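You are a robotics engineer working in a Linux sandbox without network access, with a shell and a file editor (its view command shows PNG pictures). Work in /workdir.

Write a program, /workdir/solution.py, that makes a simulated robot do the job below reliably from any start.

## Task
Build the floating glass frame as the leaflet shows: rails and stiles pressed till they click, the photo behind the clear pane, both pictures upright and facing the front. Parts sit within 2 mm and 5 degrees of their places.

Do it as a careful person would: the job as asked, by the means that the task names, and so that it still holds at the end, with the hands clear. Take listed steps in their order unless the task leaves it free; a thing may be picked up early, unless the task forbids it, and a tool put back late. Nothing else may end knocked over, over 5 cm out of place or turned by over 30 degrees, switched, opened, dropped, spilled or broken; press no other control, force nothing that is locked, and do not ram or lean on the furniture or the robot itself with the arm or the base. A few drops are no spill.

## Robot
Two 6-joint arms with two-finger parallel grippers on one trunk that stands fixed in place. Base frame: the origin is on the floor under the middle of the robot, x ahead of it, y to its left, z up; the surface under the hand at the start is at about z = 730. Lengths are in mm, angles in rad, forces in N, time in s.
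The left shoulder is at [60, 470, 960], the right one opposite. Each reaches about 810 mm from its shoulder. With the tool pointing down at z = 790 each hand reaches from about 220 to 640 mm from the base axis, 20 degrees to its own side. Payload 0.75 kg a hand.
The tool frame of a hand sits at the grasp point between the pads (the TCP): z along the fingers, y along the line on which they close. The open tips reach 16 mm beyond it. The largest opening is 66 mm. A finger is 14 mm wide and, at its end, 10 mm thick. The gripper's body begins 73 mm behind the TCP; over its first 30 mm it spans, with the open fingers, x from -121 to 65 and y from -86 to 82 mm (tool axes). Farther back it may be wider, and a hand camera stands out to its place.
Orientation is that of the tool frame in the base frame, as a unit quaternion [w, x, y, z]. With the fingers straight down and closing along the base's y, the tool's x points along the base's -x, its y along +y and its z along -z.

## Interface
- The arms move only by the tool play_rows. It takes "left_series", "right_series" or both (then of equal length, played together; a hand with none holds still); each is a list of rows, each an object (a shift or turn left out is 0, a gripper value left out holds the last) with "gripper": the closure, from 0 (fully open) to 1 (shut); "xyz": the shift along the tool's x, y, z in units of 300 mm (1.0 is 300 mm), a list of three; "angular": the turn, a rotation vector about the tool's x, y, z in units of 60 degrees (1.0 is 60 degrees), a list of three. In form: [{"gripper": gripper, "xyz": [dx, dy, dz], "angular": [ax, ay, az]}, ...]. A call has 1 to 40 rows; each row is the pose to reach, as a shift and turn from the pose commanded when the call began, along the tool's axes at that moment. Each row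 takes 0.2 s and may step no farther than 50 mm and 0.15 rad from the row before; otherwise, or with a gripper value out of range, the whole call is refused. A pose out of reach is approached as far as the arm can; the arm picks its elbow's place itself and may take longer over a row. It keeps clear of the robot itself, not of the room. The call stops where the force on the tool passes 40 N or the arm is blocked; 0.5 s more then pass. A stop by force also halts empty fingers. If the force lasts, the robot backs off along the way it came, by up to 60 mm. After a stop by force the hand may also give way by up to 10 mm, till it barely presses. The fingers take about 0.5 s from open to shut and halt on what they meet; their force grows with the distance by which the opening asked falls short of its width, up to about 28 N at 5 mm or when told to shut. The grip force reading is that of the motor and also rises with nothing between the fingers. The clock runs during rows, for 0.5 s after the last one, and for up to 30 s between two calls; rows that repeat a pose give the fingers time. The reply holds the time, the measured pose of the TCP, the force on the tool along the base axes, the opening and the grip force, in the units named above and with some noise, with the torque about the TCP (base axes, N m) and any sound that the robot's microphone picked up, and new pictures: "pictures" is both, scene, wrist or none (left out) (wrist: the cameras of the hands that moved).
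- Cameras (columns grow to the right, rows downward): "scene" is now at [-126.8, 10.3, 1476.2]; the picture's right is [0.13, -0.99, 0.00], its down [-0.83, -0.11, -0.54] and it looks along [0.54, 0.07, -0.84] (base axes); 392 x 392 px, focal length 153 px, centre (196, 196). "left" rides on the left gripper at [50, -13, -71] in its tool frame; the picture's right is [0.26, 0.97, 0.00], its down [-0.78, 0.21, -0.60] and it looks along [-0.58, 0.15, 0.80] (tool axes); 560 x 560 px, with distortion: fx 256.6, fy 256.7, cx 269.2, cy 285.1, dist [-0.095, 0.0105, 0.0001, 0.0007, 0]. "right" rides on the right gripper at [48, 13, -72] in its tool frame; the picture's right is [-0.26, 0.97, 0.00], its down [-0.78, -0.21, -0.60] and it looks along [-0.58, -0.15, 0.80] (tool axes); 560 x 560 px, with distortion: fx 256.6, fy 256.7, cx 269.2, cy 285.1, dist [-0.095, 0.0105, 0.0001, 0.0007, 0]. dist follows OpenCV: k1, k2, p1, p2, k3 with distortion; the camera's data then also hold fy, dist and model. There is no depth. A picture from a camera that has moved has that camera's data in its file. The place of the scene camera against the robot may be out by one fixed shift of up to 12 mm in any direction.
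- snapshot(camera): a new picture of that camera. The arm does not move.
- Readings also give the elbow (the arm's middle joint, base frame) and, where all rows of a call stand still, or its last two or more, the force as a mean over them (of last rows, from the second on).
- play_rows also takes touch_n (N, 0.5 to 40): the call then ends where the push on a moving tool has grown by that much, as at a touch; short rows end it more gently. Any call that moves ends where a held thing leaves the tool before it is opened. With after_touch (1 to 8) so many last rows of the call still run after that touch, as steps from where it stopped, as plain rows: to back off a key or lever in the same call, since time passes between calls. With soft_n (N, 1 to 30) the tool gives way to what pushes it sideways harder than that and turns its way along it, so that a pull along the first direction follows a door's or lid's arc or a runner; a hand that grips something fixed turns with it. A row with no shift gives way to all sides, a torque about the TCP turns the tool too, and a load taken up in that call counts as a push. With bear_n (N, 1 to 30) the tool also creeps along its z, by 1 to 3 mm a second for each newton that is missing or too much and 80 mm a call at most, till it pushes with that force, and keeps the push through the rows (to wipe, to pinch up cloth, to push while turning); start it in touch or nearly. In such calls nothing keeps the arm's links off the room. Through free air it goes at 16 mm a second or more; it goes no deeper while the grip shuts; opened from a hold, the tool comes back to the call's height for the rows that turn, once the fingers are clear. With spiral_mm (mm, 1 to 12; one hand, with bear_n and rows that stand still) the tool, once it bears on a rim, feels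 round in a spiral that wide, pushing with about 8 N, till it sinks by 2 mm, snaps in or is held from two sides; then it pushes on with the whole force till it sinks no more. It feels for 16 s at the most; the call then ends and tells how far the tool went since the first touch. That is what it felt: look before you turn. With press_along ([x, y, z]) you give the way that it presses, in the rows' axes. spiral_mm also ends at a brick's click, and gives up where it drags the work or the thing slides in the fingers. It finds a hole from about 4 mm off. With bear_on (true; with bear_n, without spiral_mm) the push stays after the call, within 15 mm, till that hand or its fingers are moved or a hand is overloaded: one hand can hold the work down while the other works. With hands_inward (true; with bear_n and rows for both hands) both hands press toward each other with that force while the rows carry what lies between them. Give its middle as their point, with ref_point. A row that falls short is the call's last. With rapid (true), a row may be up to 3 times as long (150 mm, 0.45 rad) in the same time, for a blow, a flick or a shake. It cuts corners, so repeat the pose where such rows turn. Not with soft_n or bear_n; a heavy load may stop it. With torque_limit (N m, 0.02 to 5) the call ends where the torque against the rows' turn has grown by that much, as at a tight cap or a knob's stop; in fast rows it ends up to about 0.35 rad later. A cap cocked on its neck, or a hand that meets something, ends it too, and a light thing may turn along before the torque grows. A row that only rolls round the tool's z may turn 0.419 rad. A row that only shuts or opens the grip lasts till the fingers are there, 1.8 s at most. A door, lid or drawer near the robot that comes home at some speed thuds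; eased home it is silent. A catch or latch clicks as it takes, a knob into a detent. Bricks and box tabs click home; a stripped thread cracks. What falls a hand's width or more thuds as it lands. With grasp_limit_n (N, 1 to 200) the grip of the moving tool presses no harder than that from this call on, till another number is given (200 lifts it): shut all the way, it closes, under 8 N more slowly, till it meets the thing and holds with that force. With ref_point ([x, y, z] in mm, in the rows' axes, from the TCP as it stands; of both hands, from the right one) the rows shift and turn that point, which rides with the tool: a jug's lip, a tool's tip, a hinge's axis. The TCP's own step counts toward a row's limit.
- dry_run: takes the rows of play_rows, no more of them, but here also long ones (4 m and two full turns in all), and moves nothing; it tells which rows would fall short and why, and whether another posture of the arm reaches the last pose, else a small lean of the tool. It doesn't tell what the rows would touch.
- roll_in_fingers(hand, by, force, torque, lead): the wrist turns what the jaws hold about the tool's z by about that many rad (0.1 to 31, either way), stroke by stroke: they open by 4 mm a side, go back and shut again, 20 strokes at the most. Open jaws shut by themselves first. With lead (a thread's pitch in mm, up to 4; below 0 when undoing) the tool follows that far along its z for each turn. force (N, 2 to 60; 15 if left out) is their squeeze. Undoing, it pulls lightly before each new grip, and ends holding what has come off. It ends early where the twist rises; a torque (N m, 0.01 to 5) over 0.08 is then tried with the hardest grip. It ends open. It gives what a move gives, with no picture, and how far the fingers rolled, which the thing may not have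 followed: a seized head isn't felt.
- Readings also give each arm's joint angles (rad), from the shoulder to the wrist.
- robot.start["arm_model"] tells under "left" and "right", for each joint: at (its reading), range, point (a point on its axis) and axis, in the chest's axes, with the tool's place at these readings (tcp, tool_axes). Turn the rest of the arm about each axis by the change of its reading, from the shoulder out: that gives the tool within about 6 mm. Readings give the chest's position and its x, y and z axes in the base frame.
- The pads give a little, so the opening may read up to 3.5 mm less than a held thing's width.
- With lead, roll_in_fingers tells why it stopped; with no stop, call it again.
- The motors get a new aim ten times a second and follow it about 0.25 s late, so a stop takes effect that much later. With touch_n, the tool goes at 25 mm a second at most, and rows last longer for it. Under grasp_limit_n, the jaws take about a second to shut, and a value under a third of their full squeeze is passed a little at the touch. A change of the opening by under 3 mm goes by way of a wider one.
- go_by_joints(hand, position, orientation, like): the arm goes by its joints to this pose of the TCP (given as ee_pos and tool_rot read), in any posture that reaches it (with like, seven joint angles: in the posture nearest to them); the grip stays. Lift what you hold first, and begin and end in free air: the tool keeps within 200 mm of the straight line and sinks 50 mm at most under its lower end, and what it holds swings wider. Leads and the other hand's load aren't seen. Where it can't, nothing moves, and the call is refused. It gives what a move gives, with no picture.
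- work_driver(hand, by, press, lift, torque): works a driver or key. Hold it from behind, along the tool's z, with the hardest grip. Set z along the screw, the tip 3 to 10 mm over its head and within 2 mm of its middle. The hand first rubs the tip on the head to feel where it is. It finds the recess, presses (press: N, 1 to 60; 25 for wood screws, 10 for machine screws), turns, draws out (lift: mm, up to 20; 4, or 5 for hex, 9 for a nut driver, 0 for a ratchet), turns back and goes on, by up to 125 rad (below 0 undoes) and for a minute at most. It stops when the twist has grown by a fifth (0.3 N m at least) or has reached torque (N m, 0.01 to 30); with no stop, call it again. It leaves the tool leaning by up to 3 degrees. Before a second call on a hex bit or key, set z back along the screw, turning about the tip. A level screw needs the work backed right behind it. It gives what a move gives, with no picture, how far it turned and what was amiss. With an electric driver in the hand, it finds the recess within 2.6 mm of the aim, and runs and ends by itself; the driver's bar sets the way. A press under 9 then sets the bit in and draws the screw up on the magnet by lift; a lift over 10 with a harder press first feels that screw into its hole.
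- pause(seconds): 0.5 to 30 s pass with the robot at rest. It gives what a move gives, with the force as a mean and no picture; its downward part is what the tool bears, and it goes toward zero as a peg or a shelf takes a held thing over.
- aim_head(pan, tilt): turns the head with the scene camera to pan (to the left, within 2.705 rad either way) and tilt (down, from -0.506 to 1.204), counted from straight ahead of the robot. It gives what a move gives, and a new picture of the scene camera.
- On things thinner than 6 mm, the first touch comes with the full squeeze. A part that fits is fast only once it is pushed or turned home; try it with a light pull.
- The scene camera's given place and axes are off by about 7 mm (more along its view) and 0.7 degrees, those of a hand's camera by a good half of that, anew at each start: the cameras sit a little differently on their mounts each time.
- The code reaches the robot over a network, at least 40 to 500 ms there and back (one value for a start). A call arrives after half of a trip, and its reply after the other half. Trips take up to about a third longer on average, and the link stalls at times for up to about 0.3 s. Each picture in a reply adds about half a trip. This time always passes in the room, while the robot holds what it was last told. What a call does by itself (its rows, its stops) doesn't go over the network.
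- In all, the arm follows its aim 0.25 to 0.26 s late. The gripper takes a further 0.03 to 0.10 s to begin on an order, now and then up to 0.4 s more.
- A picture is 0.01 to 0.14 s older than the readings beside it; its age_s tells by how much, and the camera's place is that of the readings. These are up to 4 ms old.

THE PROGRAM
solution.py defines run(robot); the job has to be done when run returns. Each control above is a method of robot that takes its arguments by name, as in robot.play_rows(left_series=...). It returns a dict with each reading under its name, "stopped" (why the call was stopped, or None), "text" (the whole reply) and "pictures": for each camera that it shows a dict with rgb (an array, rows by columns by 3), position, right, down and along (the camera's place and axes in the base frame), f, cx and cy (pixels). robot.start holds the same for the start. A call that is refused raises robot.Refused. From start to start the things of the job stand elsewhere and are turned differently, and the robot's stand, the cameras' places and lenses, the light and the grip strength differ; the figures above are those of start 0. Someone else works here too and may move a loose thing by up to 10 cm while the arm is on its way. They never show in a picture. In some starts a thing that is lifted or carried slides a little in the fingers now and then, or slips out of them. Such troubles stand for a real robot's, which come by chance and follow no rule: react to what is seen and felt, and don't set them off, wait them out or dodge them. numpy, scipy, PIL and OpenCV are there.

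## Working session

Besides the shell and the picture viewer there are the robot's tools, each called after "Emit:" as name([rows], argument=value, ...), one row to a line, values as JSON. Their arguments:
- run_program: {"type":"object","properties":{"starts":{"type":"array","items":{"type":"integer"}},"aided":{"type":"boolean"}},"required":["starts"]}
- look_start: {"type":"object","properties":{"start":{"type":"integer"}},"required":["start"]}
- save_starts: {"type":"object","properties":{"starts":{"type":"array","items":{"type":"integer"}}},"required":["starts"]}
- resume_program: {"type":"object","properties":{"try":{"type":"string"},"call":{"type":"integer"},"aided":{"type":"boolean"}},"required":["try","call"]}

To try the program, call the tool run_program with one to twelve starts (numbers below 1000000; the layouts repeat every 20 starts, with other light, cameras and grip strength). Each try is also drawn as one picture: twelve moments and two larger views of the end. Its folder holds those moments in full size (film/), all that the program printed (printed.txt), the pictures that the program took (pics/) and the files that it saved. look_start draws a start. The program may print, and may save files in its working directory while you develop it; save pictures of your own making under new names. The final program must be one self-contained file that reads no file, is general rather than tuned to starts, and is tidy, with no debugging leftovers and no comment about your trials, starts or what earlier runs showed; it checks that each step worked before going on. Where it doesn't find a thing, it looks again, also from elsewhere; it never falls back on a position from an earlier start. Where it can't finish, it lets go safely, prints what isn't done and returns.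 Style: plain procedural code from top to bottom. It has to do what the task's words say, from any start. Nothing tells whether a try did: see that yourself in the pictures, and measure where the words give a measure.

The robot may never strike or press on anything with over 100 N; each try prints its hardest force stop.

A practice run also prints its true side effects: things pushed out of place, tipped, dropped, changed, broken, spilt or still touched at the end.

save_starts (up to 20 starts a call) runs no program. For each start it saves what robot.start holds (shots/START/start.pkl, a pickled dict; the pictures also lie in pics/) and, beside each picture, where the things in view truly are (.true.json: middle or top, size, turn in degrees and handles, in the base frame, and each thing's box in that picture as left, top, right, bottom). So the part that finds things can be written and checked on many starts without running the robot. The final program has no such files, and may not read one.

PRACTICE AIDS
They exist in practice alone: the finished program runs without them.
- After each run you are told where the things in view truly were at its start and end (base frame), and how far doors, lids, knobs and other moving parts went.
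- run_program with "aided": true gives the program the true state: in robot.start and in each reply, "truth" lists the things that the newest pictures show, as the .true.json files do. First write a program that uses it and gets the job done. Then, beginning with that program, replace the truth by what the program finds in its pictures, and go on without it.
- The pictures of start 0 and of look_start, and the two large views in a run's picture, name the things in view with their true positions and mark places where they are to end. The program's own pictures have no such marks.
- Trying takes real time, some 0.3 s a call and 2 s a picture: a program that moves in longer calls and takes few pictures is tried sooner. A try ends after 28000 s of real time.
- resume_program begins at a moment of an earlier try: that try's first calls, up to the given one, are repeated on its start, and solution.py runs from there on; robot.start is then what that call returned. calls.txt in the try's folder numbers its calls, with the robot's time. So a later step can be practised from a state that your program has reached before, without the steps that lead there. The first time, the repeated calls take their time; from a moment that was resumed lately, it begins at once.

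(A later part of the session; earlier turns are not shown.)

```bash
cd /workdir && cat src/6act.py
```

```text
# ---------------------------------------------------------------- how the parts go in

SUPPORTS = {**dict.fromkeys(STILES, ("bottom rail",)), **dict.fromkeys((*PANES, "top rail"), STILES)}
# How far above its place a part first meets its seat, and where the fingers must let go of it.
ENTRY = {"bottom rail": POCKET_DEPTH, "top rail": DOWEL_LENGTH, "backdrop": SLOT_DEPTH,
         **dict.fromkeys(STILES, TENON_LENGTH), **dict.fromkeys(PANES, STILE_LENGTH + GROOVE_DEPTH)}
RELEASE = {"clear pane": 23}
# How far a part in its seat may be from its place, along and about the axes.
PLAY = {**dict.fromkeys(RAILS + STILES, ((.2, .2, .4), (.08, .08, .3))),
        **dict.fromkeys(PANES, ((.8, .4, .4), (.2, .6, .3))), "backdrop": ((.4, .4, .4), (.2, 1.5, .3))}
# A corner of the end with which a part enters its seat; of the top rail, the rear rim of a dowel hole.
FOOT = {"bottom rail": (14, 66, 0), **dict.fromkeys(STILES, (7.8, 3.8, -TENON_LENGTH)),
        **dict.fromkeys(PANES, (1.5, 52.5, 0)), "top rail": (-3, 57, 0), "backdrop": (2.5, 90, 0)}
# A part enters with one corner first. That corner is set in from the seat's walls along x and y (mm) while the part
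# leans toward it (degrees). It dips so far (mm) before pushes along x, along y and down (N) slide it to the walls.
# The top rail leans the other way, so that the rims of its holes catch on the dowels as it slides over them.
TACTICS = {
    "bottom rail": {"inset": (3, 4), "lean": (5, 1.2), "dip": 2, "push": (2.5, 2.5, 2)},
    **dict.fromkeys(STILES, {"inset": (2.5, 2), "lean": (6, 9), "dip": 1, "push": (2.2, 2, 2)}),
    "photo pane": {"inset": (1.75, 2.5), "lean": (0, 8), "dip": 5, "push": (0, 1.2, 0)},
    "clear pane": {"inset": (8, 9), "lean": (0, 11), "dip": 5, "push": (.8, 1.2, 0)},
    "top rail": {"inset": (2, 0), "lean": (-10, 0), "dip": -.5, "push": (2, 0, 2)},
    "backdrop": {"inset": (0, 4), "lean": (0, 4), "dip": 5, "push": (0, 1.5, 0)},
}
LAST_LEAN = .18    # the share of the lean that is left when all corners are in


def leading_corner(hand, name):
    """The signs along x and y of the corner that goes in first. An arm draws a part more gently than it pushes."""
    return np.array([1 if name in PANES else -1, 1 if hand == "left" else -1])


def over(hand, name, goal, height, inset=0.0, lean=0.0):
    """A part's pose with its leading corner over a goal on the plinth, with shares of the inset and of the lean."""
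    corner, tactics = leading_corner(hand, name), TACTICS[name]
    pivot = pose(goal[:3, 3] + np.multiply(FOOT[name], [*corner, 1]))
    about_y, about_x = lean * corner * tactics["lean"] * [1, -1]
    leaning = pivot @ turn(Y, about_y) @ turn(X, about_x) @ inv(pivot)
    return where(THING["plinth"]) @ shift(*-corner * tactics["inset"] * inset, height) @ leaning @ goal


# ---------------------------------------------------------------- choosing grips

PAD = shift(4, 0, 10)    # where the fingers touch, in the tool's frame
SPARE = 18               # how much wider than a part the fingers open around it


def grips(name):
    """The ways to hold a part: what speaks against each, the tool's pose in the part's frame, and the width held."""
    if name in STILES:
        ways = [(abs(z - 28) / 12 + abs(tilt - 60) / 30, shift(z=z) @ aim(azimuth, tilt), 28 if azimuth % 180 else 18)
                for z in (24, 34, 50, 70, 100) for tilt in (55, 65, 75, 90) for azimuth in (0, 90, 180, 270)]
    elif name in RAILS:
        ways = [(abs(y) / 12 + tilt / 40, shift(0, y, 10 if name == "top rail" else 17) @ aim(azimuth, tilt), 28)
                for y in (0, -10, 10, -25, 25, -42, 42, -55, 55) for tilt in (0, 8, 15, 22, 30, 40, 48)
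                for azimuth in (90, -90)]
    else:
        thick, half, top = SHAPES[name]["bulk"][0][7] * [2, 1, 1]
        ways = [(abs(y) / 25 + tilt / 60 + (depth < 10) / 2, shift(0, y, top - depth) @ aim(azimuth, tilt), thick)
                for y in np.linspace(-.75, .75, 7) * half for tilt in (0, 20, 35, 48, 60, 72) for azimuth in (90, -90)
                for depth in {"clear pane": [5], "photo pane": [5, 12], "backdrop": [12]}[name]]
        if name == "backdrop":
            ways += [(3.5, shift(0, -side * (half - 10), z) @ aim(90 * side, tilt), thick)
                     for z in (110, 150, 190) for tilt in (60, 75, 90) for side in (1, -1)]
    return [(cost, G @ turn(Z, roll) @ inv(PAD), width) for cost, G, width in ways for roll in (0, 180)]


def scene_with(name, T, extra=()):
    """The obstacles for a hand at a part that stands at T."""
    return body(surroundings([name]) + bulk(name, T) + list(extra))


def seat_scene(name):
    """The obstacles for a hand that fits a part."""
    return body(surroundings(PANES if name in PANES else [name]))


@functools.lru_cache(maxsize=None)
def hand_bodies(opening):
    solids = hand_solids(opening)
    return body(solids[:6]), body(solids[6:])


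def awkwardness(hand, poses, width, world, strict=True):
    """What speaks against taking a hand with open fingers through some tool poses; inf if it cannot be."""
    postures = []
    for T in poses:
        postures.append(posture(hand, T, 0 if strict else .1))
        if postures[-1] is None:
            return np.inf
    fingers, palm = hand_bodies(round(width + SPARE))
    room = min(min(4 * clearance(hand, q, fingers, world), clearance(hand, q, palm, world)) for q in postures[1:])
    margins = np.minimum(postures - LOWEST, HIGHEST - postures).min(0)
    strain = np.maximum([.15, .15, .35, .15, .25, .15] - margins, 0).max()
    return np.inf if room < (5 if strict else -3) else max(20 - room, 0) / 8 + 7 * strain


def taking(hand, grip, T, world):
    """The awkwardness of taking or leaving a part at T."""
    _, G, width = grip
    return awkwardness(hand, [shift(z=35) @ T @ G, T @ G, T @ G @ shift(z=-35)], width, world)


def fitting(hand, name, grip, world, strict=True):
    """The awkwardness of fitting a part with a grip, and the goal on the plinth that suits the grip best."""
    (_, G, width), options = grip, []
    for goal in [PLACES[name], PLACES[name] @ turn(Z, 180)][:1 if name in ("photo pane", "backdrop") else 2]:
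        entering, leaving = over(hand, name, goal, ENTRY[name], 1, 1), over(hand, name, goal, RELEASE.get(name, 0))
        upright = over(hand, name, goal, ENTRY[name] - 6)
        poses = [shift(z=24) @ entering @ G, entering @ G, upright @ G, leaving @ G, leaving @ G @ shift(z=-35)]
        options.append((awkwardness(hand, poses, width, world, strict), goal))
    return min(options, key=lambda option: option[0])


def plan(name):
    """The hand and the grip to take a part with, and where to bring it for another grip if that is needed.

    After setbacks, chance has a say, so that another grip gets its turn."""
    giver, T = holder(name), where(THING[name])
    ways = [(hand, grip) for hand in HANDS if hand != giver for grip in grips(name)]
    here, there = scene_with(name, T, arm_solids(giver, ARM[giver]["q"]) if giver else ()), seat_scene(name)
    own = np.array([grip[0] for _, grip in ways]) + RNG.uniform(0, .7 * ROBOT["setbacks"], len(ways))
    to_take = np.array([taking(hand, grip, T, here) for hand, grip in ways])
    to_fit = own + [fitting(hand, name, grip, there)[0] for hand, grip in ways]
    best = int(np.argmin(to_take + to_fit))
    options = [(to_take[best] + to_fit[best], *ways[best], None)]
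    if options[0][0] > to_fit.min() + 3 and not giver:
        first = [k for k in np.argsort(to_take + .5 * own)[:12] if to_take[k] < np.inf]
        second = [k for k in np.argsort(to_fit)[:20] if to_fit[k] < np.inf]
        for stop in itertools.islice(meeting_spots(name) if name in STANDS else free_spots(name), 120):
            world = scene_with(name, stop)
            leaving, k = min(((to_take[k] + .5 * own[k] + taking(*ways[k], stop, world), k) for k in first),
                             default=(np.inf, 0))
            if leaving == np.inf:
                continue
            hand, grip = ways[k]
            if name in STANDS:
                world = scene_with(name, stop, arm_solids(hand, posture(hand, stop @ grip[1])))
            retaking = min((to_fit[j] + taking(*ways[j], stop, world) for j in second
                            if name not in STANDS or ways[j][0] != hand), default=np.inf)
            options.append((2 + .3 * leaving + retaking, hand, grip, stop))
    cost, hand, grip, stop = min(options, key=lambda option: option[0])
    if cost == np.inf:
        raise Trouble(f"no grip on the {name} leads to its place")
    return hand, grip, stop


def free_spots(name):
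    """Random poses in which a part would lie free on the board, on the face that it lies on."""
    board, T = where(THING["board"]), where(THING[name])
    middle = bulk(name)[0].mean(0) * [1, 1, 0]
    others = body([s for other in THING if other not in (name, "board") for s in bulk(other)] + bulk("board")[1:])[0]
    for _ in range(3000):
        spot = apply(board, [RNG.uniform(-150, 50), RNG.uniform(-330, 330), 0]) * [1, 1, 0]
        stop = pose(spot) @ turn(Z, RNG.uniform(-180, 180)) @ pose(-middle) @ T
        points = body(bulk(name, stop))[1]
        if (np.abs(apply(inv(board), points)[:, :2]) < [172, 390]).all() and distance(points, others) > 20:
            yield stop


def meeting_spots(name):
    """Random upright poses in free air in which a part may pass from one hand to the other."""
    others = body(surroundings([name]))[0]
    for _ in range(3000):
        stop = shift(*RNG.uniform([300, -100, 800], [520, 100, 1000])) @ turn(Z, RNG.uniform(-15, 15))
        if distance(body(bulk(name, stop))[1], others) > 50:
            yield stop


# ---------------------------------------------------------------- taking and leaving parts


def tool_for(name, T):
    """The tool's pose that puts a held part at T."""
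    return T @ inv(THING[name]["T"])


def reachable(hand, T):
    q = posture(hand, T, .1)
    if q is None:
        raise Trouble(f"the {hand} arm does not reach")
    return q


def take_hold(hand, name, G, width):
    """Close the fingers on a part, with the tool at G in the part's frame."""
    thing, eyes = THING[name], HANDS if holder(name) else [hand]
    set_grip(hand, width + SPARE)
    postures = [reachable(hand, where(thing) @ G @ shift(z=-back)) for back in (35, 0)]
    make_way(hand, postures)
    travel(hand, postures[0])
    loosen(name, 2, .5)
    if not shows(interpret(snapshots(eyes), [name])[name], .45 if name in STANDS else .6):
        raise Missing(name, "is not where it was")
    if name in STILES and right_way_round(ARM[hand]["view"], thing) < -.12:
        thing["T"] = thing["T"] @ END_FOR_END
        raise Trouble(f"the {name} lies the other way round")
    settle(hand, where(thing) @ G @ shift(z=-25), (4, 2, 4), 2)
    glide(hand, where(thing) @ G, 7)
    if look(eyes, [name]) or name in STANDS:    # a pane hardly shows edge on
        settle(hand, where(thing) @ G, (2, 1.2, 1.5))
        set_grip(hand, 0)
    if abs(ARM[hand]["opening"] + .8 - width) > min(3, width / 2):
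        draw_back(hand, width + SPARE)
        raise Missing(name, "is not between the fingers")
    ARM[hand]["width"] = ARM[hand]["opening"]
    thing.update(T=inv(tool(hand)) @ where(thing), parent=ARM[hand]["tool"], cov=spread(1.5, 2))


def pick(name, hand, grip, stop):
    """Take a part from where it lies or stands, or from the other hand, and lift it clear."""
    (_, G, width), thing, giver = grip, THING[name], holder(name)
    take_hold(hand, name, G, width)
    thing["stop"] = stop
    if giver:
        draw_back(giver, width + SPARE)
    else:
        thing["origin"] = where(thing)
        glide(hand, shift(z=35) @ tool(hand), 7)
    look_at_held(HANDS if giver else [hand], name)


def look_at_held(hands, name):
    """Find a held part in new pictures, even if it has slid between the fingers. Returns the counts of the fit."""
    thing, views = THING[name], snapshots(hands)
    for mm, degrees in ((0, 0), (3, 4), (6, 10)):
        thing["cov"] = thing["cov"] + spread((mm, 0, mm), (0, degrees, 0), thing["T"])
        counts = interpret(views, [name])
        if shows(counts[name]):
            return counts
    raise Trouble(f"the {name} does not show in the fingers")


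def draw_back(hand, opening):
    """Open the fingers and draw them back from a part, till they could shut or open wide without touching it."""
    set_grip(hand, opening)
    start, world = tool(hand), obstacles(hand)
    for back in range(35, 120, 20):
        if back > 35 and posture(hand, start @ shift(z=-back), .1) is None:
            return
        glide(hand, start @ shift(z=-back), 8)
        if min(clearance(hand, ARM[hand]["q"], hand_bodies(width)[0], world) for width in (0, 33, 66)) > 6:
            return


def put_down(hand, name, stop):
    """Set a part down on the board or into its stand."""
    postures = [reachable(hand, tool_for(name, shift(z=height) @ stop)) for height in (35, 0)]
    make_way(hand, postures)
    travel(hand, postures[0])
    look_at_held([hand], name)
    clear = 23 if name in STANDS else 4
    glide(hand, tool_for(name, shift(z=clear + 3) @ stop), 8)
    settle(hand, tool_for(name, shift(z=clear) @ stop), (2, .6, 2) if name in STANDS else 2.5)
    glide(hand, tool_for(name, shift(z=-1) @ stop), 2, touching=True)
    lying = node(stop, on_table(4, 2, stop), form=SHAPES[name])
    THING[name] = in_stand(name, THING["board"]) if name in STANDS else lying
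    draw_back(hand, ARM[hand]["opening"] + SPARE)
    look([hand], [name])


def fetch(name):
    """Get a part into a hand, in a grip that suits its place. Returns the hand."""
    for _ in range(5):
        hand = holder(name)
        if hand and THING[name]["stop"] is None:
            return hand
        if hand and name in STANDS:
            travel(hand, reachable(hand, tool_for(name, THING[name]["stop"])))
        elif hand:
            put_down(hand, name, THING[name]["stop"])
        pick(name, *plan(name))
    raise Trouble(f"the {name} does not get into a suitable grip")
```

```bash
cd /workdir && cat src/4arm.py src/8main.py
```

```text
# ---------------------------------------------------------------- the arms: geometry and what is learnt of it

SHOULDERS = {"left": shift(60, 470, 960), "right": shift(60, -470, 960)}
LINKS = [(2, 0, 0), (1, 0, 0), (1, 60, 300), (2, 0, 300), (1, 0, 0), (2, 0, 0)]    # axis, offset along x and z
UPPER_ARM, FOREARM, TOOL = np.hypot(60, 300), 300, shift(z=199.8)
LOWEST, HIGHEST = np.array([-1.9, -1.3, .42, -2.85, .28, -2.85]), np.array([1.9, 1.12, 2.75, 2.85, 2.05, 2.85])
RESTING = {"left": np.array([-.15, -.45, 1.9, 0, 1.5, 0]), "right": np.array([.15, -.45, 1.9, 0, 1.5, 0])}
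STIFFNESS = np.array([150, 230, 280, 70, 90, 8])    # of the joints, in N m a radian
WORK_CENTRE = shift(500, 0, 760)
# How an arm may differ from its readings: joint offsets, bending under its weight, joint errors that change on the
# way, the pose of its stand against the plinth, and the pose of the tool on the wrist.
WANDER = np.radians([.1, .12, .15, .3, .3, .3])
ARM_DOUBT = np.r_[np.radians([.7, .7, .9, 2, 2, 3]), np.radians([0, .3, .5, 1.5, 1.5, 0]), WANDER,
                  12, 12, 4, np.radians([.1, .1, 1.2]), 3, 3, 3, np.radians([1, 1, 1])] + 1e-6
ARM, THING = {}, {}


def frames(geometry, q):
    """The frames of the six joints and of the tool."""
    T, poses = geometry[0], []
    for (axis, x, z), c, s in zip(LINKS, np.cos(q), np.sin(q)):
        T = T @ np.array([[c, -s, 0, x], [s, c, 0, 0], [0, 0, 1, z], [0, 0, 0, 1]] if axis == 2 else
                         [[c, 0, s, x], [0, 1, 0, 0], [-s, 0, c, z], [0, 0, 0, 1]])
        poses.append(T)
    return poses + [T @ geometry[1]]


def angles(geometry, T):
    """The joint angles that put the tool at T, or as near to it as the arm reaches."""
    T = inv(geometry[0]) @ T @ inv(geometry[1])
    x, y, z = T[:3, 3]
    reach = min(np.sqrt(x * x + y * y + z * z), UPPER_ARM + FOREARM - .01)
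    upper, lower = (np.arccos(np.clip((a * a + reach * reach - b * b) / (2 * a * reach), -1, 1))
                    for a, b in ((UPPER_ARM, FOREARM), (FOREARM, UPPER_ARM)))
    heading, lean = np.arctan2(y, x), np.arctan2(np.hypot(x, y), z)
    M = (turn(Z, np.degrees(heading)) @ turn(Y, np.degrees(lean + lower))).T @ T
    shoulder = lean - upper - np.arctan2(60, 300)
    return np.array([heading, shoulder, lean + lower - shoulder, np.arctan2(M[1, 2], M[0, 2]),
                     np.arccos(np.clip(M[2, 2], -1, 1)), np.arctan2(M[2, 1], -M[2, 0])])


def nominal(hand):
    return SHOULDERS[hand], TOOL


def learnt(hand, errors):
    return WORK_CENTRE @ from_twist(errors[18:24]) @ inv(WORK_CENTRE) @ SHOULDERS[hand], TOOL @ from_twist(errors[24:])


def bend(hand, q, errors):
    """True joint angles less those that are read."""
    joints = frames(nominal(hand), q)
    weight = apply(joints[-1], [0, 0, -110])
    load = [np.cross(weight - T[:3, 3], -Z) @ T[:3, axis] / 300 for T, (axis, _, _) in zip(joints, LINKS)]
    return errors[:6] + errors[6:12] * load + errors[12:18]


def as_read(hand, q):
    read = q
    for _ in range(3):
        read = q - bend(hand, read, ARM[hand]["errors"])
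    return read


def true_tool(hand, errors):
    read = ARM[hand]["read"]
    return frames(learnt(hand, errors), read + bend(hand, read, errors))[-1]


def tool(hand):
    return ARM[hand]["tool"]["T"]


def posture(hand, T, leeway=0.0):
    """True joint angles for a tool pose, or None where it is not well within reach."""
    q = angles(ARM[hand]["geometry"], T)
    return q if (q > LOWEST - leeway).all() and (q < HIGHEST + leeway).all() else None


def take_reading(hand, T=None):
    """Bring an arm's true posture up to date, with a newly read tool pose if there is one."""
    arm = ARM[hand]
    if T is not None:
        read = angles(nominal(hand), T)
        keep = np.exp(-np.abs(read - arm.get("read", read)).sum() / 1.5)
        fade = np.r_[np.ones(12), np.full(6, keep), np.ones(12)]
        arm["read"], arm["errors"], arm["doubt"] = read, arm["errors"] * fade, arm["doubt"] * np.outer(fade, fade)
        arm["doubt"][12:18, 12:18] += np.diag(WANDER ** 2) * (1 - keep ** 2)
    arm["geometry"] = learnt(hand, arm["errors"])
    arm["q"] = arm["read"] + bend(hand, arm["read"], arm["errors"])
    arm["tool"]["T"] = frames(arm["geometry"], arm["q"])[-1]


def predict_tool(hand):
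    """Give the tool's node the covariance that the arm's errors imply; return their effect on the tool."""
    arm = ARM[hand]
    arm["doubt"] += np.diag(np.r_[np.zeros(12), WANDER * .15, .1, .1, .05, 0, 0, 2e-4, np.zeros(6)] ** 2)
    back = inv(tool(hand))
    effect = np.stack([twist(back @ true_tool(hand, arm["errors"] + 1e-4 * e)) / 1e-4 for e in np.eye(30)], axis=1)
    arm["tool"]["cov"] = effect @ arm["doubt"] @ effect.T + spread(.02, .01)
    return effect, arm["tool"]["cov"]


def learn_arm(hand, effect, prior):
    """Kalman step: take over into the arm's errors what the pictures made of the tool's node."""
    arm = ARM[hand]
    gain = arm["doubt"] @ effect.T @ np.linalg.inv(prior)
    for _ in range(3):
        arm["errors"] = arm["errors"] + gain @ twist(inv(true_tool(hand, arm["errors"])) @ tool(hand))
    arm["doubt"] = arm["doubt"] - gain @ (prior - arm["tool"]["cov"]) @ gain.T
    take_reading(hand)


# ---------------------------------------------------------------- keeping clear of things


def body(solids):
    """Solids made ready for distance queries: their planes, and points along their edges."""
    ends = np.array(solids)[:, CORNER_PAIRS].reshape(-1, 2, 3)
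    counts = np.minimum(np.linalg.norm(ends[:, 0] - ends[:, 1], axis=1) // 14, 14).astype(int) + 2
    edge = np.repeat(np.arange(len(ends)), counts)
    share = (np.arange(len(edge)) - (np.cumsum(counts) - counts)[edge]) / (counts[edge] - 1)
    points = ends[edge, 0] + share[:, None] * (ends[edge, 1] - ends[edge, 0])
    return planes_of(solids).transpose(1, 0, 2).astype(np.float32), np.unique(points, axis=0)


def distance(points, planes):
    """A lower bound on the least distance between some points and some solids."""
    if not len(points):
        return np.inf
    return float((planes[..., :3] @ points.T.astype(np.float32) - planes[..., 3:]).max(0).min())


def held(hand):
    return [name for name, thing in THING.items() if thing["parent"] is ARM[hand]["tool"]]


def holder(name):
    return next((hand for hand in HANDS if name in held(hand)), None)


def bulk(name, T=None):
    return [apply(where(THING[name]) if T is None else T, solid) for solid in SHAPES[name]["bulk"]]


def carried(hand):
    """The hand and what it holds, in the tool's frame."""
    return hand_solids(ARM[hand]["opening"]) + [s for name in held(hand) for s in bulk(name, THING[name]["T"])]


def arm_solids(hand, q):
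    joints = frames(ARM[hand]["geometry"], q)
    return [apply(joints[1], box(-45, 105, -45, 45, 0, 345)), apply(joints[2], box(-45, 45, -45, 45, 0, 335))] + \
           [apply(joints[-1], solid) for solid in carried(hand)]


def surroundings(without=()):
    """The robot's own stand, the table, the leaflet, whatever lies beside the board, and the things not in a hand."""
    solids = [box(-400, 190, -650, 650, 0, 836), box(-260, -100, -70, 70, 0, 1600)]
    solids += [apply(T, box(-190, 70, -70, 70, -130, 45)) for T in SHOULDERS.values()]
    solids.append(box(0, 1500, -1500, 1500, 0, BOARD_TOP - 9))
    if "board" in THING:
        beyond = [box(250, 900, -1500, 1500, -9, 275), box(50, 900, -1500, -450, -9, 45)]
        solids += [apply(where(THING["board"]), solid) for solid in beyond]
    return solids + [s for name in THING if name not in [*without, *held("left"), *held("right")] for s in bulk(name)]


def obstacles(hand, without=(), extra=()):
    return body(surroundings(without) + arm_solids(OTHER[hand], ARM[OTHER[hand]]["q"]) + list(extra))


def clearance(hand, q, mover, world):
    """The least distance between the world and the arm with the mover on its wrist."""
    joints = frames(ARM[hand]["geometry"], q)
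    near = apply(inv(joints[-1]), world[1])
    forearm = joints[2][:3, 3] + np.outer(np.arange(7) * 50, joints[2][:3, 2])
    return min(distance(apply(joints[-1], mover[1]), world[0]), distance(forearm, world[0]) - 50,
               distance(near[np.sum(near * near, axis=1) < 290 ** 2], mover[0]))


def way_length(a, b):
    return float(np.linalg.norm((a - b) * [550, 550, 400, 170, 230, 140]))


def route(hand, goal, margin=30):
    """A short way of postures to the goal that gains room as it leaves either end; None if there is none."""
    arm = ARM[hand]
    mover, world = body(carried(hand)), obstacles(hand)
    stops = [arm["q"], goal]
    room = [clearance(hand, q, mover, world) for q in stops]
    for q in stops[:2] * 40:
        T = frames(arm["geometry"], q)[-1]
        out = shift(*RNG.normal([-15, 0, 70], [35, 35, 55])) @ T @ shift(z=-RNG.uniform(0, 70))
        stops.append(posture(hand, out) if RNG.random() < .7 else
                     np.clip((stops[0] + goal) / 2 + RNG.normal([0, -.3, 0, 0, .1, 0], .35), LOWEST, HIGHEST))
    stops = [q for q in stops if q is not None]
    known = {}

    def is_free(leg):
        if leg not in known:
            a, b = stops[leg[0]], stops[leg[1]]
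            samples = np.linspace(a, b, int(way_length(a, b) / 22) + 2)[1:]
            known[leg] = all(clearance(hand, q, mover, world) >=
                             min(margin, *(r - 3 + .1 * way_length(q, end) for r, end in zip(room, stops)))
                             for q in samples[RNG.permutation(len(samples))])
        return known[leg]

    length = np.array([[way_length(a, b) for b in stops] for a in stops])
    ways = [(0, *via, 1) for n in range(3) for via in itertools.permutations(range(2, len(stops)), n)]
    for way in sorted(ways, key=lambda w: sum(length[leg] + 30 for leg in zip(w, w[1:]))):
        legs = list(zip(way, way[1:]))
        if all(known.get(leg, True) for leg in legs) and all(map(is_free, legs[::2] + legs[1::2])):
            return [stops[k] for k in way]
    return None


# ---------------------------------------------------------------- moving

ROBOT = {}


class Trouble(Exception):
    """A step did not work out."""


class Missing(Trouble):
    """A thing is not where it was thought to be."""

    def __init__(self, name, what):
        super().__init__(f"the {name} {what}")
        self.name = name


def call(control, **arguments):
    """Use one of the robot's controls and take its readings."""
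    try:
        reply = getattr(ROBOT["robot"], control)(**arguments)
    except ROBOT["robot"].Refused as refusal:
        raise Trouble(f"the robot refused: {refusal}") from refusal
    note_readings(reply)
    for line in reply["text"].splitlines():
        if line.startswith("heard"):
            ROBOT["clicks"] += line.count("snap") + line.count("click") - line.count("pop")
    return reply


def check_hold():
    """Notice a part that has left the fingers."""
    for hand, arm in ARM.items():
        for name in held(hand):
            if arm["opening"] < arm["width"] / 2:
                THING[name].update(T=where(THING[name]), parent=None)
                set_grip(hand, arm["width"] + 4)
                raise Missing(name, "has slipped out of the fingers")


def note_readings(reply):
    for hand in HANDS:
        if hand + "_ee_pos" in reply:
            w, x, y, z = reply[hand + "_tool_rot"]
            take_reading(hand, pose(reply[hand + "_ee_pos"], Rotation.from_quat([x, y, z, w]).as_matrix()))
            ARM[hand]["opening"] = reply[hand + "_opening"]


def lead(hand, read, side):
    """How far the command must lie beyond a posture, against sag and friction, when the joints turn to this side."""
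    reach = np.hypot(*(frames(nominal(hand), read)[-1] - SHOULDERS[hand])[:2, 3])
    return np.radians([0, (290 - reach) / 370, .3, 0, -.15, 0] + side * [.1, .5 + reach / 880, .21, .13, .1, .16])


def send(hand, commands):
    """Command the arm to postures, one a row. Returns whether it could follow them all."""
    arm = ARM[hand]
    poses = [frames(nominal(hand), arm["command"])[-1]]
    for a, b in zip([arm["command"], *commands], commands):
        mm, degrees = apart(poses[-1], frames(nominal(hand), b)[-1])
        parts = int(max(mm / 46, degrees / 7.8, np.abs(b - a).max() / .25)) + 1
        poses += [frames(nominal(hand), q)[-1] for q in np.linspace(a, b, parts + 1)[1:]]
    for first in range(0, len(poses) - 1, 40):
        steps = [twist(inv(poses[first]) @ T) for T in poses[first + 1:first + 41]]
        rows = [{"xyz": (d[:3] / 300).tolist(), "angular": (d[3:] / (np.pi / 3)).tolist()} for d in steps]
        reply = call("play_rows", **{hand + "_series": rows})
        followed = not reply["stopped"] and "out of reach" not in reply["text"]
        arm["command"] = commands[-1] if followed else arm["read"] + lead(hand, arm["read"], np.zeros(6))
        check_hold()
        if reply["stopped"] and "left the tool" not in reply["stopped"]:
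            raise Trouble(f"the {hand} arm was stopped: {reply['stopped']}")
        if not followed:
            return False
    return True


def play(hand, postures, touching=False):
    """Lead the arm through true postures, one a row. The joints end unstrained, so that they do not creep."""
    arm = ARM[hand]
    commands, last, side = [], arm["read"], arm["side"]
    for read in [as_read(hand, q) for q in postures]:
        turning = np.abs(read - last) > np.radians([.03, .04, .05, .12, .12, .12])
        side, last = np.where(turning, np.sign(read - last), side), np.where(turning, read, last)
        commands.append(read + lead(hand, read, side))
    arm["side"] = .4 * np.sign(side)
    commands += [commands[-1], read + lead(hand, read, arm["side"])]
    if send(hand, commands) and not touching:    # what the arm missed by is made up for from now on
        arm["command"] = arm["read"] + lead(hand, arm["read"], arm["side"])


def bear(hand, steps, spot, jiggle=0.0):
    """Push through a spot of the tool's frame, in steps of (tool pose, force), one a row.

    The soft joints are strained so as to give just that force. Jiggling overcomes the friction in those at rest."""
    geometry, commands = ARM[hand]["geometry"], []
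    path = [ARM[hand]["q"]] * 2 + [angles(geometry, T) for T, _ in steps]
    for k, (T, force) in enumerate(steps):
        q, turning = path[k + 2], path[k + 2] - path[k]
        torque = np.array([np.cross(apply(T, spot) - J[:3, 3], force) @ J[:3, axis] / 1000
                           for J, (axis, _, _) in zip(frames(geometry, q), LINKS)])
        side = np.sign(angles(geometry, shift(z=-1) @ T) - q)
        side = jiggle * RNG.choice([-1, 1], 6) if jiggle and k < len(steps) - 2 else side
        side = np.where(np.abs(turning) > np.radians(.25), np.sign(turning), side)
        read = as_read(hand, q)
        commands.append(read + lead(hand, read, side) + torque / STIFFNESS)
    ARM[hand]["side"] = .4 * side
    send(hand, commands)


def ease_off(hand):
    """Take the strain out of an arm where it stands."""
    read = ARM[hand]["read"]
    send(hand, list(np.linspace(ARM[hand]["command"], read + lead(hand, read, ARM[hand]["side"]), 4)[1:]))


def paced(hand, stops, pace):
    """Postures along a way, a row apart, that start and end slowly."""
    fine = np.vstack([np.linspace(a, b, 10, endpoint=False) for a, b in zip(stops, stops[1:])] + [stops[-1]])
    poses = [frames(ARM[hand]["geometry"], q)[-1] for q in fine]
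    cost = np.cumsum([0] + [np.max(np.divide(apart(a, b), [pace, pace / 6])) + 1e-6 for a, b in zip(poses, poses[1:])])
    t = np.linspace(0, 1, int(1.2 * cost[-1]) + 3)[1:]
    at = (t - .25 * np.sin(2 * np.pi * t) / (2 * np.pi)) * cost[-1]
    return np.stack([np.interp(at, cost, joint) for joint in fine.T], axis=1)


def make_way(hand, postures):
    """Take the other arm aside if it is empty and near where this one is to go."""
    other = OTHER[hand]
    coming = body([solid for q in postures for solid in arm_solids(hand, q)])
    if not held(other) and clearance(other, ARM[other]["q"], body(carried(other)), coming) < 45:
        travel(other, RESTING[other])


def travel(hand, goal):
    """Go to a posture through free air."""
    stops = route(hand, goal)
    if stops is None and goal is not RESTING[hand] and not held(OTHER[hand]):
        travel(OTHER[hand], RESTING[OTHER[hand]])
    stops = stops or route(hand, goal) or route(hand, goal, 12)
    if stops is None:
        raise Trouble(f"the {hand} arm finds no free way")
    play(hand, paced(hand, stops, 34 if held(hand) else 42))
    if way_length(ARM[hand]["q"], goal) > 60:
        raise Trouble(f"the {hand} arm does not get where it should")


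def glide(hand, goal, pace=12.0, touching=False):
    """Take the tool along a straight line, by pace mm a row."""
    start = tool(hand)
    d = twist(inv(start) @ goal)
    rows = int(np.max(np.divide(apart(start, goal), [pace, pace / 4]))) + 1
    play(hand, [angles(ARM[hand]["geometry"], start @ from_twist(d * (k + 1) / rows)) for k in range(rows)], touching)


def settle(hand, goal, within, tries=4):
    """Correct the tool in free air till it is within so many mm of a pose along that pose's axes."""
    for _ in range(tries):
        if (np.abs((inv(goal) @ tool(hand))[:3, 3]) > within).any():
            glide(hand, goal)


def set_grip(hand, opening):
    call("play_rows", **{hand + "_series": [{"gripper": float(np.clip(1 - opening / 66, 0, 1))}]})


# ---------------------------------------------------------------- the job


def find_again(name):
    """Look for a thing that is not where it was thought to be."""
    if name == "plinth":
        for hand in HANDS:
            travel(hand, RESTING[hand])
        find_plinth()
    elif name in RAILS + STILES:
        hints = [shift(*bulk(name)[0].mean(0)[:2], BOARD_TOP + 14)] if name in THING else []
        THING.pop(name, None)
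        search_board(hints)
    elif not holder(name):
        thing = THING[name] = in_stand(name, THING["board"])
        for mm in (3, 8, 16):
            hand = min(HANDS, key=lambda h: apart(SHOULDERS[h], where(thing))[0])
            overlook(hand, pose(bulk(name)[0].mean(0)))
            loosen(name, mm / 2, .5)
            thing["cov"] = thing["cov"] + spread((0, mm, 0), (0, 1.5, 0))
            if look([hand], [name]):
                thing["home"] = shift(y=thing["T"][1, 3] - thing["home"][1, 3]) @ thing["home"]
                return
        raise Trouble(f"the {name} is not to be found")


def install(name):
    """Fetch a part and fit it, starting afresh after whatever goes wrong."""
    missing = []
    for ROBOT["setbacks"] in range(8):
        try:
            for hand in HANDS if ROBOT["setbacks"] else ():
                ease_off(hand)
            while missing:
                find_again(missing[-1])
                missing.pop()
            return fit_in(fetch(name), name)
        except Trouble as trouble:
            print(f"{trouble}; trying again")
            if isinstance(trouble, Missing):
                missing.append(trouble.name)
            elif holder(name) and name in RAILS + STILES:
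                THING[name]["stop"] = THING[name]["origin"]
    raise Trouble(f"the {name} could not be fitted")


def clear_hands():
    """Put back what a hand still holds, and take both hands away from the work."""
    for hand in HANDS:
        try:
            for name in held(hand):
                put_down(hand, name, THING[name]["origin"])
            travel(hand, RESTING[hand])
        except Trouble as trouble:
            print(f"The {hand} hand stays where it is: {trouble}.")


def run(robot):
    to_do = list(PLACES)
    try:
        get_bearings(robot)
        while to_do:
            install(to_do[0])
            print(f"The {to_do.pop(0)} is in its place.")
    except Trouble as trouble:
        print(f"Giving up: {trouble}. Not fitted: {', '.join(to_do)}.")
    clear_hands()
```

```bash
cd /workdir && cat src/5see.py
```

```text
# ---------------------------------------------------------------- looking


def calibrate_camera(hand, picture):
    """Where the camera truly sits on the hand, from the two fingers in its picture."""
    fingers = [node(shift(y=side * ARM[hand]["opening"] / 2), form=finger_shape(side)) for side in (-1, 1)]
    s = -1 if hand == "left" else 1
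    axes = {"right": [-s * .256, .967, 0], "down": [-.776, -s * .205, -.598], "along": [-.577, -s * .153, .802]}
    camera = node(camera_pose({"position": [48.4, s * 12.9, -72.1], **axes}), spread((5, 5, 7), .3))
    best_fit([make_view(picture, camera)], fingers, [camera], lambda c: c[:, 0].sum() > .75 * c[:, 1].sum(),
             (1, 1, 1, 1.3, 1.3, 1.6))
    ARM[hand]["camera"] = node(camera["T"], parent=ARM[hand]["tool"])
    ARM[hand]["view"] = make_view(picture, ARM[hand]["camera"])


def robot_nodes():
    """The robot, as things that hide others."""
    nodes = [node(np.eye(4), form=shape([(s, HAND) for s in surroundings()[:4]]))]
    for hand, arm in ARM.items():
        links = [apply(inv(tool(hand)), solid) for solid in arm_solids(hand, arm["q"])[:2]]
        nodes.append(node(np.eye(4), None, arm["tool"],
                          shape([(s, HAND) for s in hand_solids(arm["opening"], 1.5) + links])))
    return nodes


def on_table(mm, degrees, T=np.eye(4)):
    """Covariance of the pose of a thing that may slide and turn on the table."""
    return spread((mm, mm, .01), (.002, .002, degrees), T)


def loosen(name, mm, degrees):
    """Allow for a thing having moved: anyhow in a hand, else on the table, along with what it stands in."""
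    if holder(name):
        THING[name]["cov"] = THING[name]["cov"] + spread(mm, degrees)
    else:
        base = chain(THING[name])[0]
        base["cov"] = base["cov"] + on_table(mm, degrees, base["T"])


def lodge(thing, parent, home, mm, degrees):
    """Let a thing stand in a stand or a seat, which keeps it within some mm and degrees of a pose on its parent."""
    slack = spread(mm, degrees)
    thing.update(T=home, cov=slack, parent=parent, home=home, slack=slack)
    return thing


def in_stand(name, board):
    home = shift(*STANDS[name], 4) @ turn(Y, -1.2)
    return lodge(node(None, form=SHAPES[name]), board, home, (.7, 1, .3), (.1, .7, .3))


def age(name):
    """Trust a thing's pose a little less than after the last look; a lodged thing is drawn to its home."""
    thing = THING[name]
    if holder(name) or thing["parent"] is None:
        loosen(name, *((.3, .3) if holder(name) else (.02, .01) if name == "plinth" else (.3, .15)))
    else:
        thing["T"] = thing["home"] @ from_twist(.8 * twist(inv(thing["home"]) @ thing["T"]))
        thing["cov"] = .64 * thing["cov"] + .36 * thing["slack"]


def shows(count, share=.45):
    """Whether enough of a thing's expected edge points were found, also of those that tell its place lengthwise."""
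    return count[0] >= max(15, .5 * count[1]) and count[3] >= min(share * count[4] - 3, 20)


def merit(counts):
    return 3 * counts[:, 0].sum() - 2 * counts[:, 1].sum()


def snapshots(hands):
    for hand in hands:
        ARM[hand]["view"] = make_view(call("snapshot", camera=hand)["pictures"][hand], ARM[hand]["camera"])
    return [ARM[hand]["view"] for hand in hands]


def interpret(views, wanted=()):
    """Fit arms and things to the views. Returns, by name, the found and the expected edge points of each thing."""
    names = list(THING)
    before = {name: save([THING[name]]) for name in names}
    for name in names:
        age(name)
    priors = {hand: predict_tool(hand) for hand in HANDS}
    lodged = [name for name in names if THING[name]["parent"] and not holder(name) and name not in wanted]
    free = [ARM[hand]["tool"] for hand in HANDS] + [THING[name] for name in names if name not in lodged]

    def good(counts):
        return shows(counts.sum(0)) and all(shows(counts[names.index(name)]) for name in wanted)

    counts = best_fit(views, list(THING.values()) + robot_nodes(), free, good, (1, 1.5, 2.5, 4),
                      [THING[name] for name in lodged])
    for name, count in zip(names, counts):
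        near = min(apart(where(view["node"]), where(THING[name]))[0] for view in views) < 380
        if not (shows(count) and (near or name in [*wanted, "board"])):
            restore(before[name])
    for hand in HANDS:
        if shows(counts.sum(0)) and counts[:, 0].sum() > 60:
            learn_arm(hand, *priors[hand])
        take_reading(hand)
    return dict(zip(names, counts))


def look(hands, wanted=()):
    """Take new pictures with these hands. Returns whether they show the wanted things where they were expected."""
    counts = interpret(snapshots(hands), wanted)
    return all(shows(counts[name]) for name in wanted)


def dark_patches(view, hiding, region, size, patch, colour, count, least):
    """Poses of the rectangles of a given size that stand out darkest in a colour in a level region, best first."""
    cell = 4
    xs, ys = (np.arange(-s / 2, s / 2, cell) for s in size)
    grid = np.stack([*np.meshgrid(xs, ys, indexing="ij"), np.zeros((len(xs), len(ys)))], axis=2)
    points = apply(region, grid.reshape(-1, 3))
    pixels = project(view, apply(inv(where(view["node"])), points)).reshape(len(xs), len(ys), 2).astype(np.float32)
    light = cv2.remap(np.log(view["image"]) @ np.float32(colour), pixels, None, cv2.INTER_LINEAR)
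    seen = in_sight(view, hiding, points).reshape(light.shape)
    if seen.sum() < 100:
        return []
    light[~seen] = np.median(light[seen])
    half = int(np.hypot(*patch) / 2 + 24) // cell
    offsets = np.stack(np.mgrid[-half:half + 1, -half:half + 1], axis=2) * cell
    yaws, scores = np.arange(-90, 90, 5), []
    for yaw in yaws:
        local = offsets @ turn(Z, yaw)[:2, :2]
        beyond = (np.abs(local) - np.divide(patch, 2)).max(2)
        rim = (beyond > 6) & (beyond < 22)
        inside, *sides = (cv2.filter2D(light, -1, (m / m.sum()).astype(np.float32))
                          for m in (beyond < 0, rim & (local[..., 0] > 0), rim & (local[..., 0] < 0)))
        scores.append((np.min(sides, axis=0) + np.mean(sides, axis=0)) / 2 - inside)
    best, turned = np.max(scores, axis=0), np.argmax(scores, axis=0)
    found = []
    while len(found) < count and best.max() > least:
        at = np.unravel_index(best.argmax(), best.shape)
        T = pose(grid[at]) @ turn(Z, yaws[turned[at]])
        found.append(region @ T)
        best[(np.abs(apply(inv(T), grid)[..., :2]) < np.multiply(patch, .8) + 6).all(2)] = 0
    return found


def find_kit(view):
    """Find the plinth and the board with its stands in a view of the scene camera."""
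    hiding, top, tries = robot_nodes(), BOARD_TOP + PLINTH_HEIGHT, []
    for T in dark_patches(view, hiding, shift(520, 0, top), (640, 1000), (110, 220), (-1, 2.5, -1), 3, .1) * 2:
        kit = {"plinth": node(T, spread((8, 8, 6), (.3, .3, 3)), form=SHAPES["plinth"])}
        kit["board"] = node(shift(-50, 0, -PLINTH_HEIGHT), spread((15, 15, .1), (0, 0, 1.5)), kit["plinth"],
                            SHAPES["board"])
        kit.update({name: in_stand(name, kit["board"]) for name in STANDS})
        counts = fit([view], list(kit.values()) + hiding, [kit["plinth"], kit["board"]])
        tries.append((merit(counts), shows(counts[0]), kit))
    _, found, kit = max(tries, key=lambda t: t[0], default=(0, False, None))
    if found:
        kit["plinth"].update(T=levelled(kit["plinth"]["T"], shift(z=top)), cov=on_table(.05, .02))
        kit["board"].update(T=levelled(where(kit["board"]), shift(z=BOARD_TOP)), parent=None, cov=on_table(6, 1))
        THING.update(kit)
    return found


def black_patches(view):
    """Where a view shows what may be rails or stiles lying on the board, other than those that are known."""
    region, hiding = where(THING["board"]) @ shift(z=14), list(THING.values()) + robot_nodes()
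    known = body([s for name in THING if name != "board" for s in bulk(name)] + bulk("board")[1:])[0]
    return [T for T in dark_patches(view, hiding, region, (360, 810), (30, 134), (1, .5, -.5), 6, .45)
            if distance(T[None, :3, 3], known) > 20]


def end_misfit(view, stile, others):
    """How badly the colours around a stile's two ends agree with a drawing of its tenon and dowel (a logarithm)."""
    camera, misfit = where(view["node"]), 0
    grid = np.mgrid[-16:17, -16:17].reshape(2, -1).T
    for end in apply(where(stile), [[0, 0, -3], [0, 0, STILE_LENGTH + 3]]):
        points = end + grid @ camera[:3, :2].T
        pixels = project(view, apply(inv(camera), points)).astype(np.float32)
        _, material, normal, _ = cast([stile] + others, camera[:3, 3], unit(points - camera[:3, 3]))
        pale, black = material == PALE, np.isin(material, (BLACK, HOLLOW))
        drawing = np.c_[pale, black, pale * normal[:, 2], black * normal[:, 2]].reshape(33, 33, 4)
        terms = np.c_[cv2.GaussianBlur(drawing, (0, 0), 1).reshape(-1, 4), grid, np.ones(len(grid))]
        used, errors = in_picture(view, pixels) & (pale | black | (material == BOARD)), []
        for nudge in itertools.product((-1, -.5, 0, .5, 1), repeat=2):
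            colour = np.log(cv2.remap(view["image"], pixels[None] + np.float32(nudge), None, cv2.INTER_LINEAR)[0, used])
            hue = colour - .9 * colour.mean(1, keepdims=True)
            errors.append(np.sum((terms[used] @ np.linalg.lstsq(terms[used], hue, rcond=None)[0] - hue) ** 2))
        misfit += np.log(min(errors) / (used.sum() + 1) + 1e-6)
    return misfit


def right_way_round(view, stile):
    """How much better a view agrees with a stile as it is thought to lie than with its ends exchanged."""
    others = [thing for thing in THING.values() if thing is not stile] + robot_nodes()
    return end_misfit(view, node(where(stile) @ END_FOR_END, form=STILE), others) - end_misfit(view, stile, others)


def lay(view, others, patch, form, lie=np.eye(4)):
    """A black part fitted to a patch on the board, starting from several turns, and the counts of its edge points."""
    tries = []
    for yaw in (0, -6, 6, 0):
        T = patch @ shift(z=-14) @ turn(Z, yaw) @ lie
        part = node(T, spread((6, 6, .4), (.3, .3, 3), T), form=form)
        count = fit([view], [part] + others, [part])[0] + 1e-3
        tries.append((merit(count[None]), node(levelled(part["T"], T), on_table(1, .5, part["T"]), form=form), count))
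        if count[0] > .9 * count[1]:
            break
    return max(tries, key=lambda t: t[0])[1:]


def identify(view, patch):
    """Which of the unknown black parts lies at a patch: its name and node, or None where the view leaves a doubt."""
    others = list(THING.values()) + robot_nodes()
    if in_sight(view, others, apply(patch, box(-10, 10, -74, 74, 0, 10))).sum() < 7:
        return None
    if "bottom rail" not in THING:
        rail, (found, _, possible, _, _) = lay(view, others, patch, SHAPES["bottom rail"])
        if found > max(80, .8 * possible):
            return "bottom rail", rail
        if found > .65 * possible and all(name in THING for name in STILES):
            return None
    for name in [name for name in STILES if name not in THING][:1]:
        for lie, enough in zip(STILE_LIES, (.15, .15, .22, .22)):
            stile, (found, expected, *_) = lay(view, others, patch, STILE, lie)
            if found > .88 * expected and right_way_round(view, stile) > enough:
                return name, stile
    if "top rail" not in THING and all(name in THING for name in STILES):    # it has no marks of its own
        rail, (found, expected, *_) = lay(view, others, patch, SHAPES["top rail"])
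        if found > max(50, .8 * expected):
            return "top rail", rail
    return None


def view_from(hand, T):
    """The view that the hand's camera would have with the tool at T, and the hand that would be in it."""
    base = node(T, spread(2, .7))
    return ({**ARM[hand]["view"], "node": node(ARM[hand]["camera"]["T"], parent=base)},
            node(np.eye(4), None, base, ARM[hand]["open hand"]))


def go_and_face(hand, spot, distances, worth, extra=()):
    """Take an empty hand to where its camera gets the view of a spot that is worth the most."""
    if ARM[hand]["opening"] < 60:
        set_grip(hand, 66)
    mover, world = body(carried(hand)), obstacles(hand, extra=extra)
    candidates = []
    for _ in range(4000):
        T = pose(spot) @ aim(RNG.uniform(-180, 180), RNG.uniform(0, 85), RNG.uniform(-180, 180))
        candidates.append(posture(hand, T @ shift(RNG.uniform(-10, 60), 0, -RNG.uniform(*distances))))
    candidates = [q for q in candidates if q is not None]
    candidates.sort(key=lambda q: way_length(q, ARM[hand]["q"]) * RNG.uniform(.3, 1))
    free = list(itertools.islice((q for q in candidates if clearance(hand, q, mover, world) > 30), 70))
    if not free:
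        raise Trouble(f"the {hand} hand finds no place to look from")
    scores = [worth(*view_from(hand, frames(ARM[hand]["geometry"], q)[-1])) - way_length(q, ARM[hand]["q"]) / 5000
              for q in free]
    travel(hand, free[int(np.argmax(scores))])


def overlook(hand, patch):
    """Go to where the hand's camera shows a patch of the board whole, with what lies around it and the plinth."""
    spot = patch[:3, 3]
    whole = apply(patch, RNG.uniform(-1, 1, (80, 3)) * [28, 95, 14])
    area = spot + RNG.uniform(-1, 1, (80, 3)) * [100, 130, 0]
    anchor = apply(where(THING["plinth"]), SHAPES["plinth"]["points"][::12] * [1, 1, 0])
    hiding = list(THING.values()) + robot_nodes()[2 - HANDS.index(hand):][:1]

    def worth(view, own_hand):
        steep = -unit(spot - where(view["node"])[:3, 3])[2]
        shares = [in_sight(view, hiding + [own_hand], points).mean() for points in (whole, area, anchor)]
        return np.dot(shares, [3, 1, .4]) + steep

    go_and_face(hand, spot, (170, 260), worth)


def search_board(hints=()):
    """Find the rails and stiles that are not known, looking closely at one dark patch after the other."""
    hands = [hand for hand in HANDS if not held(hand)]
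    hints = [*hints, *black_patches(scene_view())]
    for attempt in range(14):
        if all(name in THING for name in RAILS + STILES):
            return
        board = where(THING["board"])
        hint = hints.pop(0) if hints else board @ shift(RNG.uniform(-110, 20), (250, -250, 0)[attempt % 3], 14)
        hand = min(hands, key=lambda h: apart(SHOULDERS[h], hint)[0])
        overlook(hand, hint)
        view, = snapshots([hand])
        interpret([view])
        patches = black_patches(view)
        for patch in patches + patches[::-1]:
            hints = [T for T in hints if apart(T, patch)[0] > 35]
            if any(apart(patch, pose(bulk(name)[0].mean(0)))[0] < 30 for name in THING):
                continue
            part = apart(where(view["node"]), patch)[0] < 400 and identify(view, patch)
            if part:
                THING.update([part])
            else:
                hints.append(patch)
    raise Trouble("not all rails and stiles are to be found")


def scene_view():
    picture = call("snapshot", camera="scene")["pictures"]["scene"]
    return make_view(picture, node(camera_pose(picture)))


def find_plinth():
    """Find the plinth again, with what stands on it, by fitting it to the scene camera's picture from many places."""
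    view, plinth, tries = scene_view(), THING["plinth"], []
    things, last = [thing for thing in THING.values() if chain(thing)[0] is plinth], plinth["T"]
    hiding = [THING[name] for name in STANDS if chain(THING[name])[0] is not plinth] + robot_nodes()
    for x, y in itertools.product(range(-100, 101, 25), repeat=2):
        if np.hypot(x, y) < 115:
            plinth.update(T=shift(x, y) @ last, cov=spread((9, 9, 6), (.3, .3, 4)))
            counts = fit([view], things + hiding, [plinth])
            tries.append((merit(counts[:len(things)]), levelled(plinth["T"], last)))
    plinth.update(T=max(tries, key=lambda t: t[0])[1], cov=on_table(4, 1.5))


def get_bearings(robot):
    """Calibrate the cameras and find every part."""
    ROBOT.update(robot=robot, clicks=0, setbacks=0)
    THING.clear()
    for hand in HANDS:
        ARM[hand] = {"errors": np.zeros(30), "doubt": np.diag(ARM_DOUBT ** 2), "tool": node(np.eye(4)),
                     "side": np.zeros(6), "open hand": shape([(s, HAND) for s in hand_solids(66, 1.5)])}
    note_readings(robot.start)
    for hand in HANDS:
        ARM[hand]["command"] = ARM[hand]["read"] + lead(hand, ARM[hand]["read"], np.zeros(6))
        calibrate_camera(hand, robot.start["pictures"][hand])
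    view = make_view(robot.start["pictures"]["scene"], node(camera_pose(robot.start["pictures"]["scene"])))
    for pan, tilt in ((0, 1), (.3, .85), (-.3, .85), (0, .7)):
        if find_kit(view):
            return search_board()
        for hand in HANDS:
            travel(hand, RESTING[hand])
        call("aim_head", pan=pan, tilt=tilt)
        view = scene_view()
    raise Trouble("the plinth is not to be seen")
```

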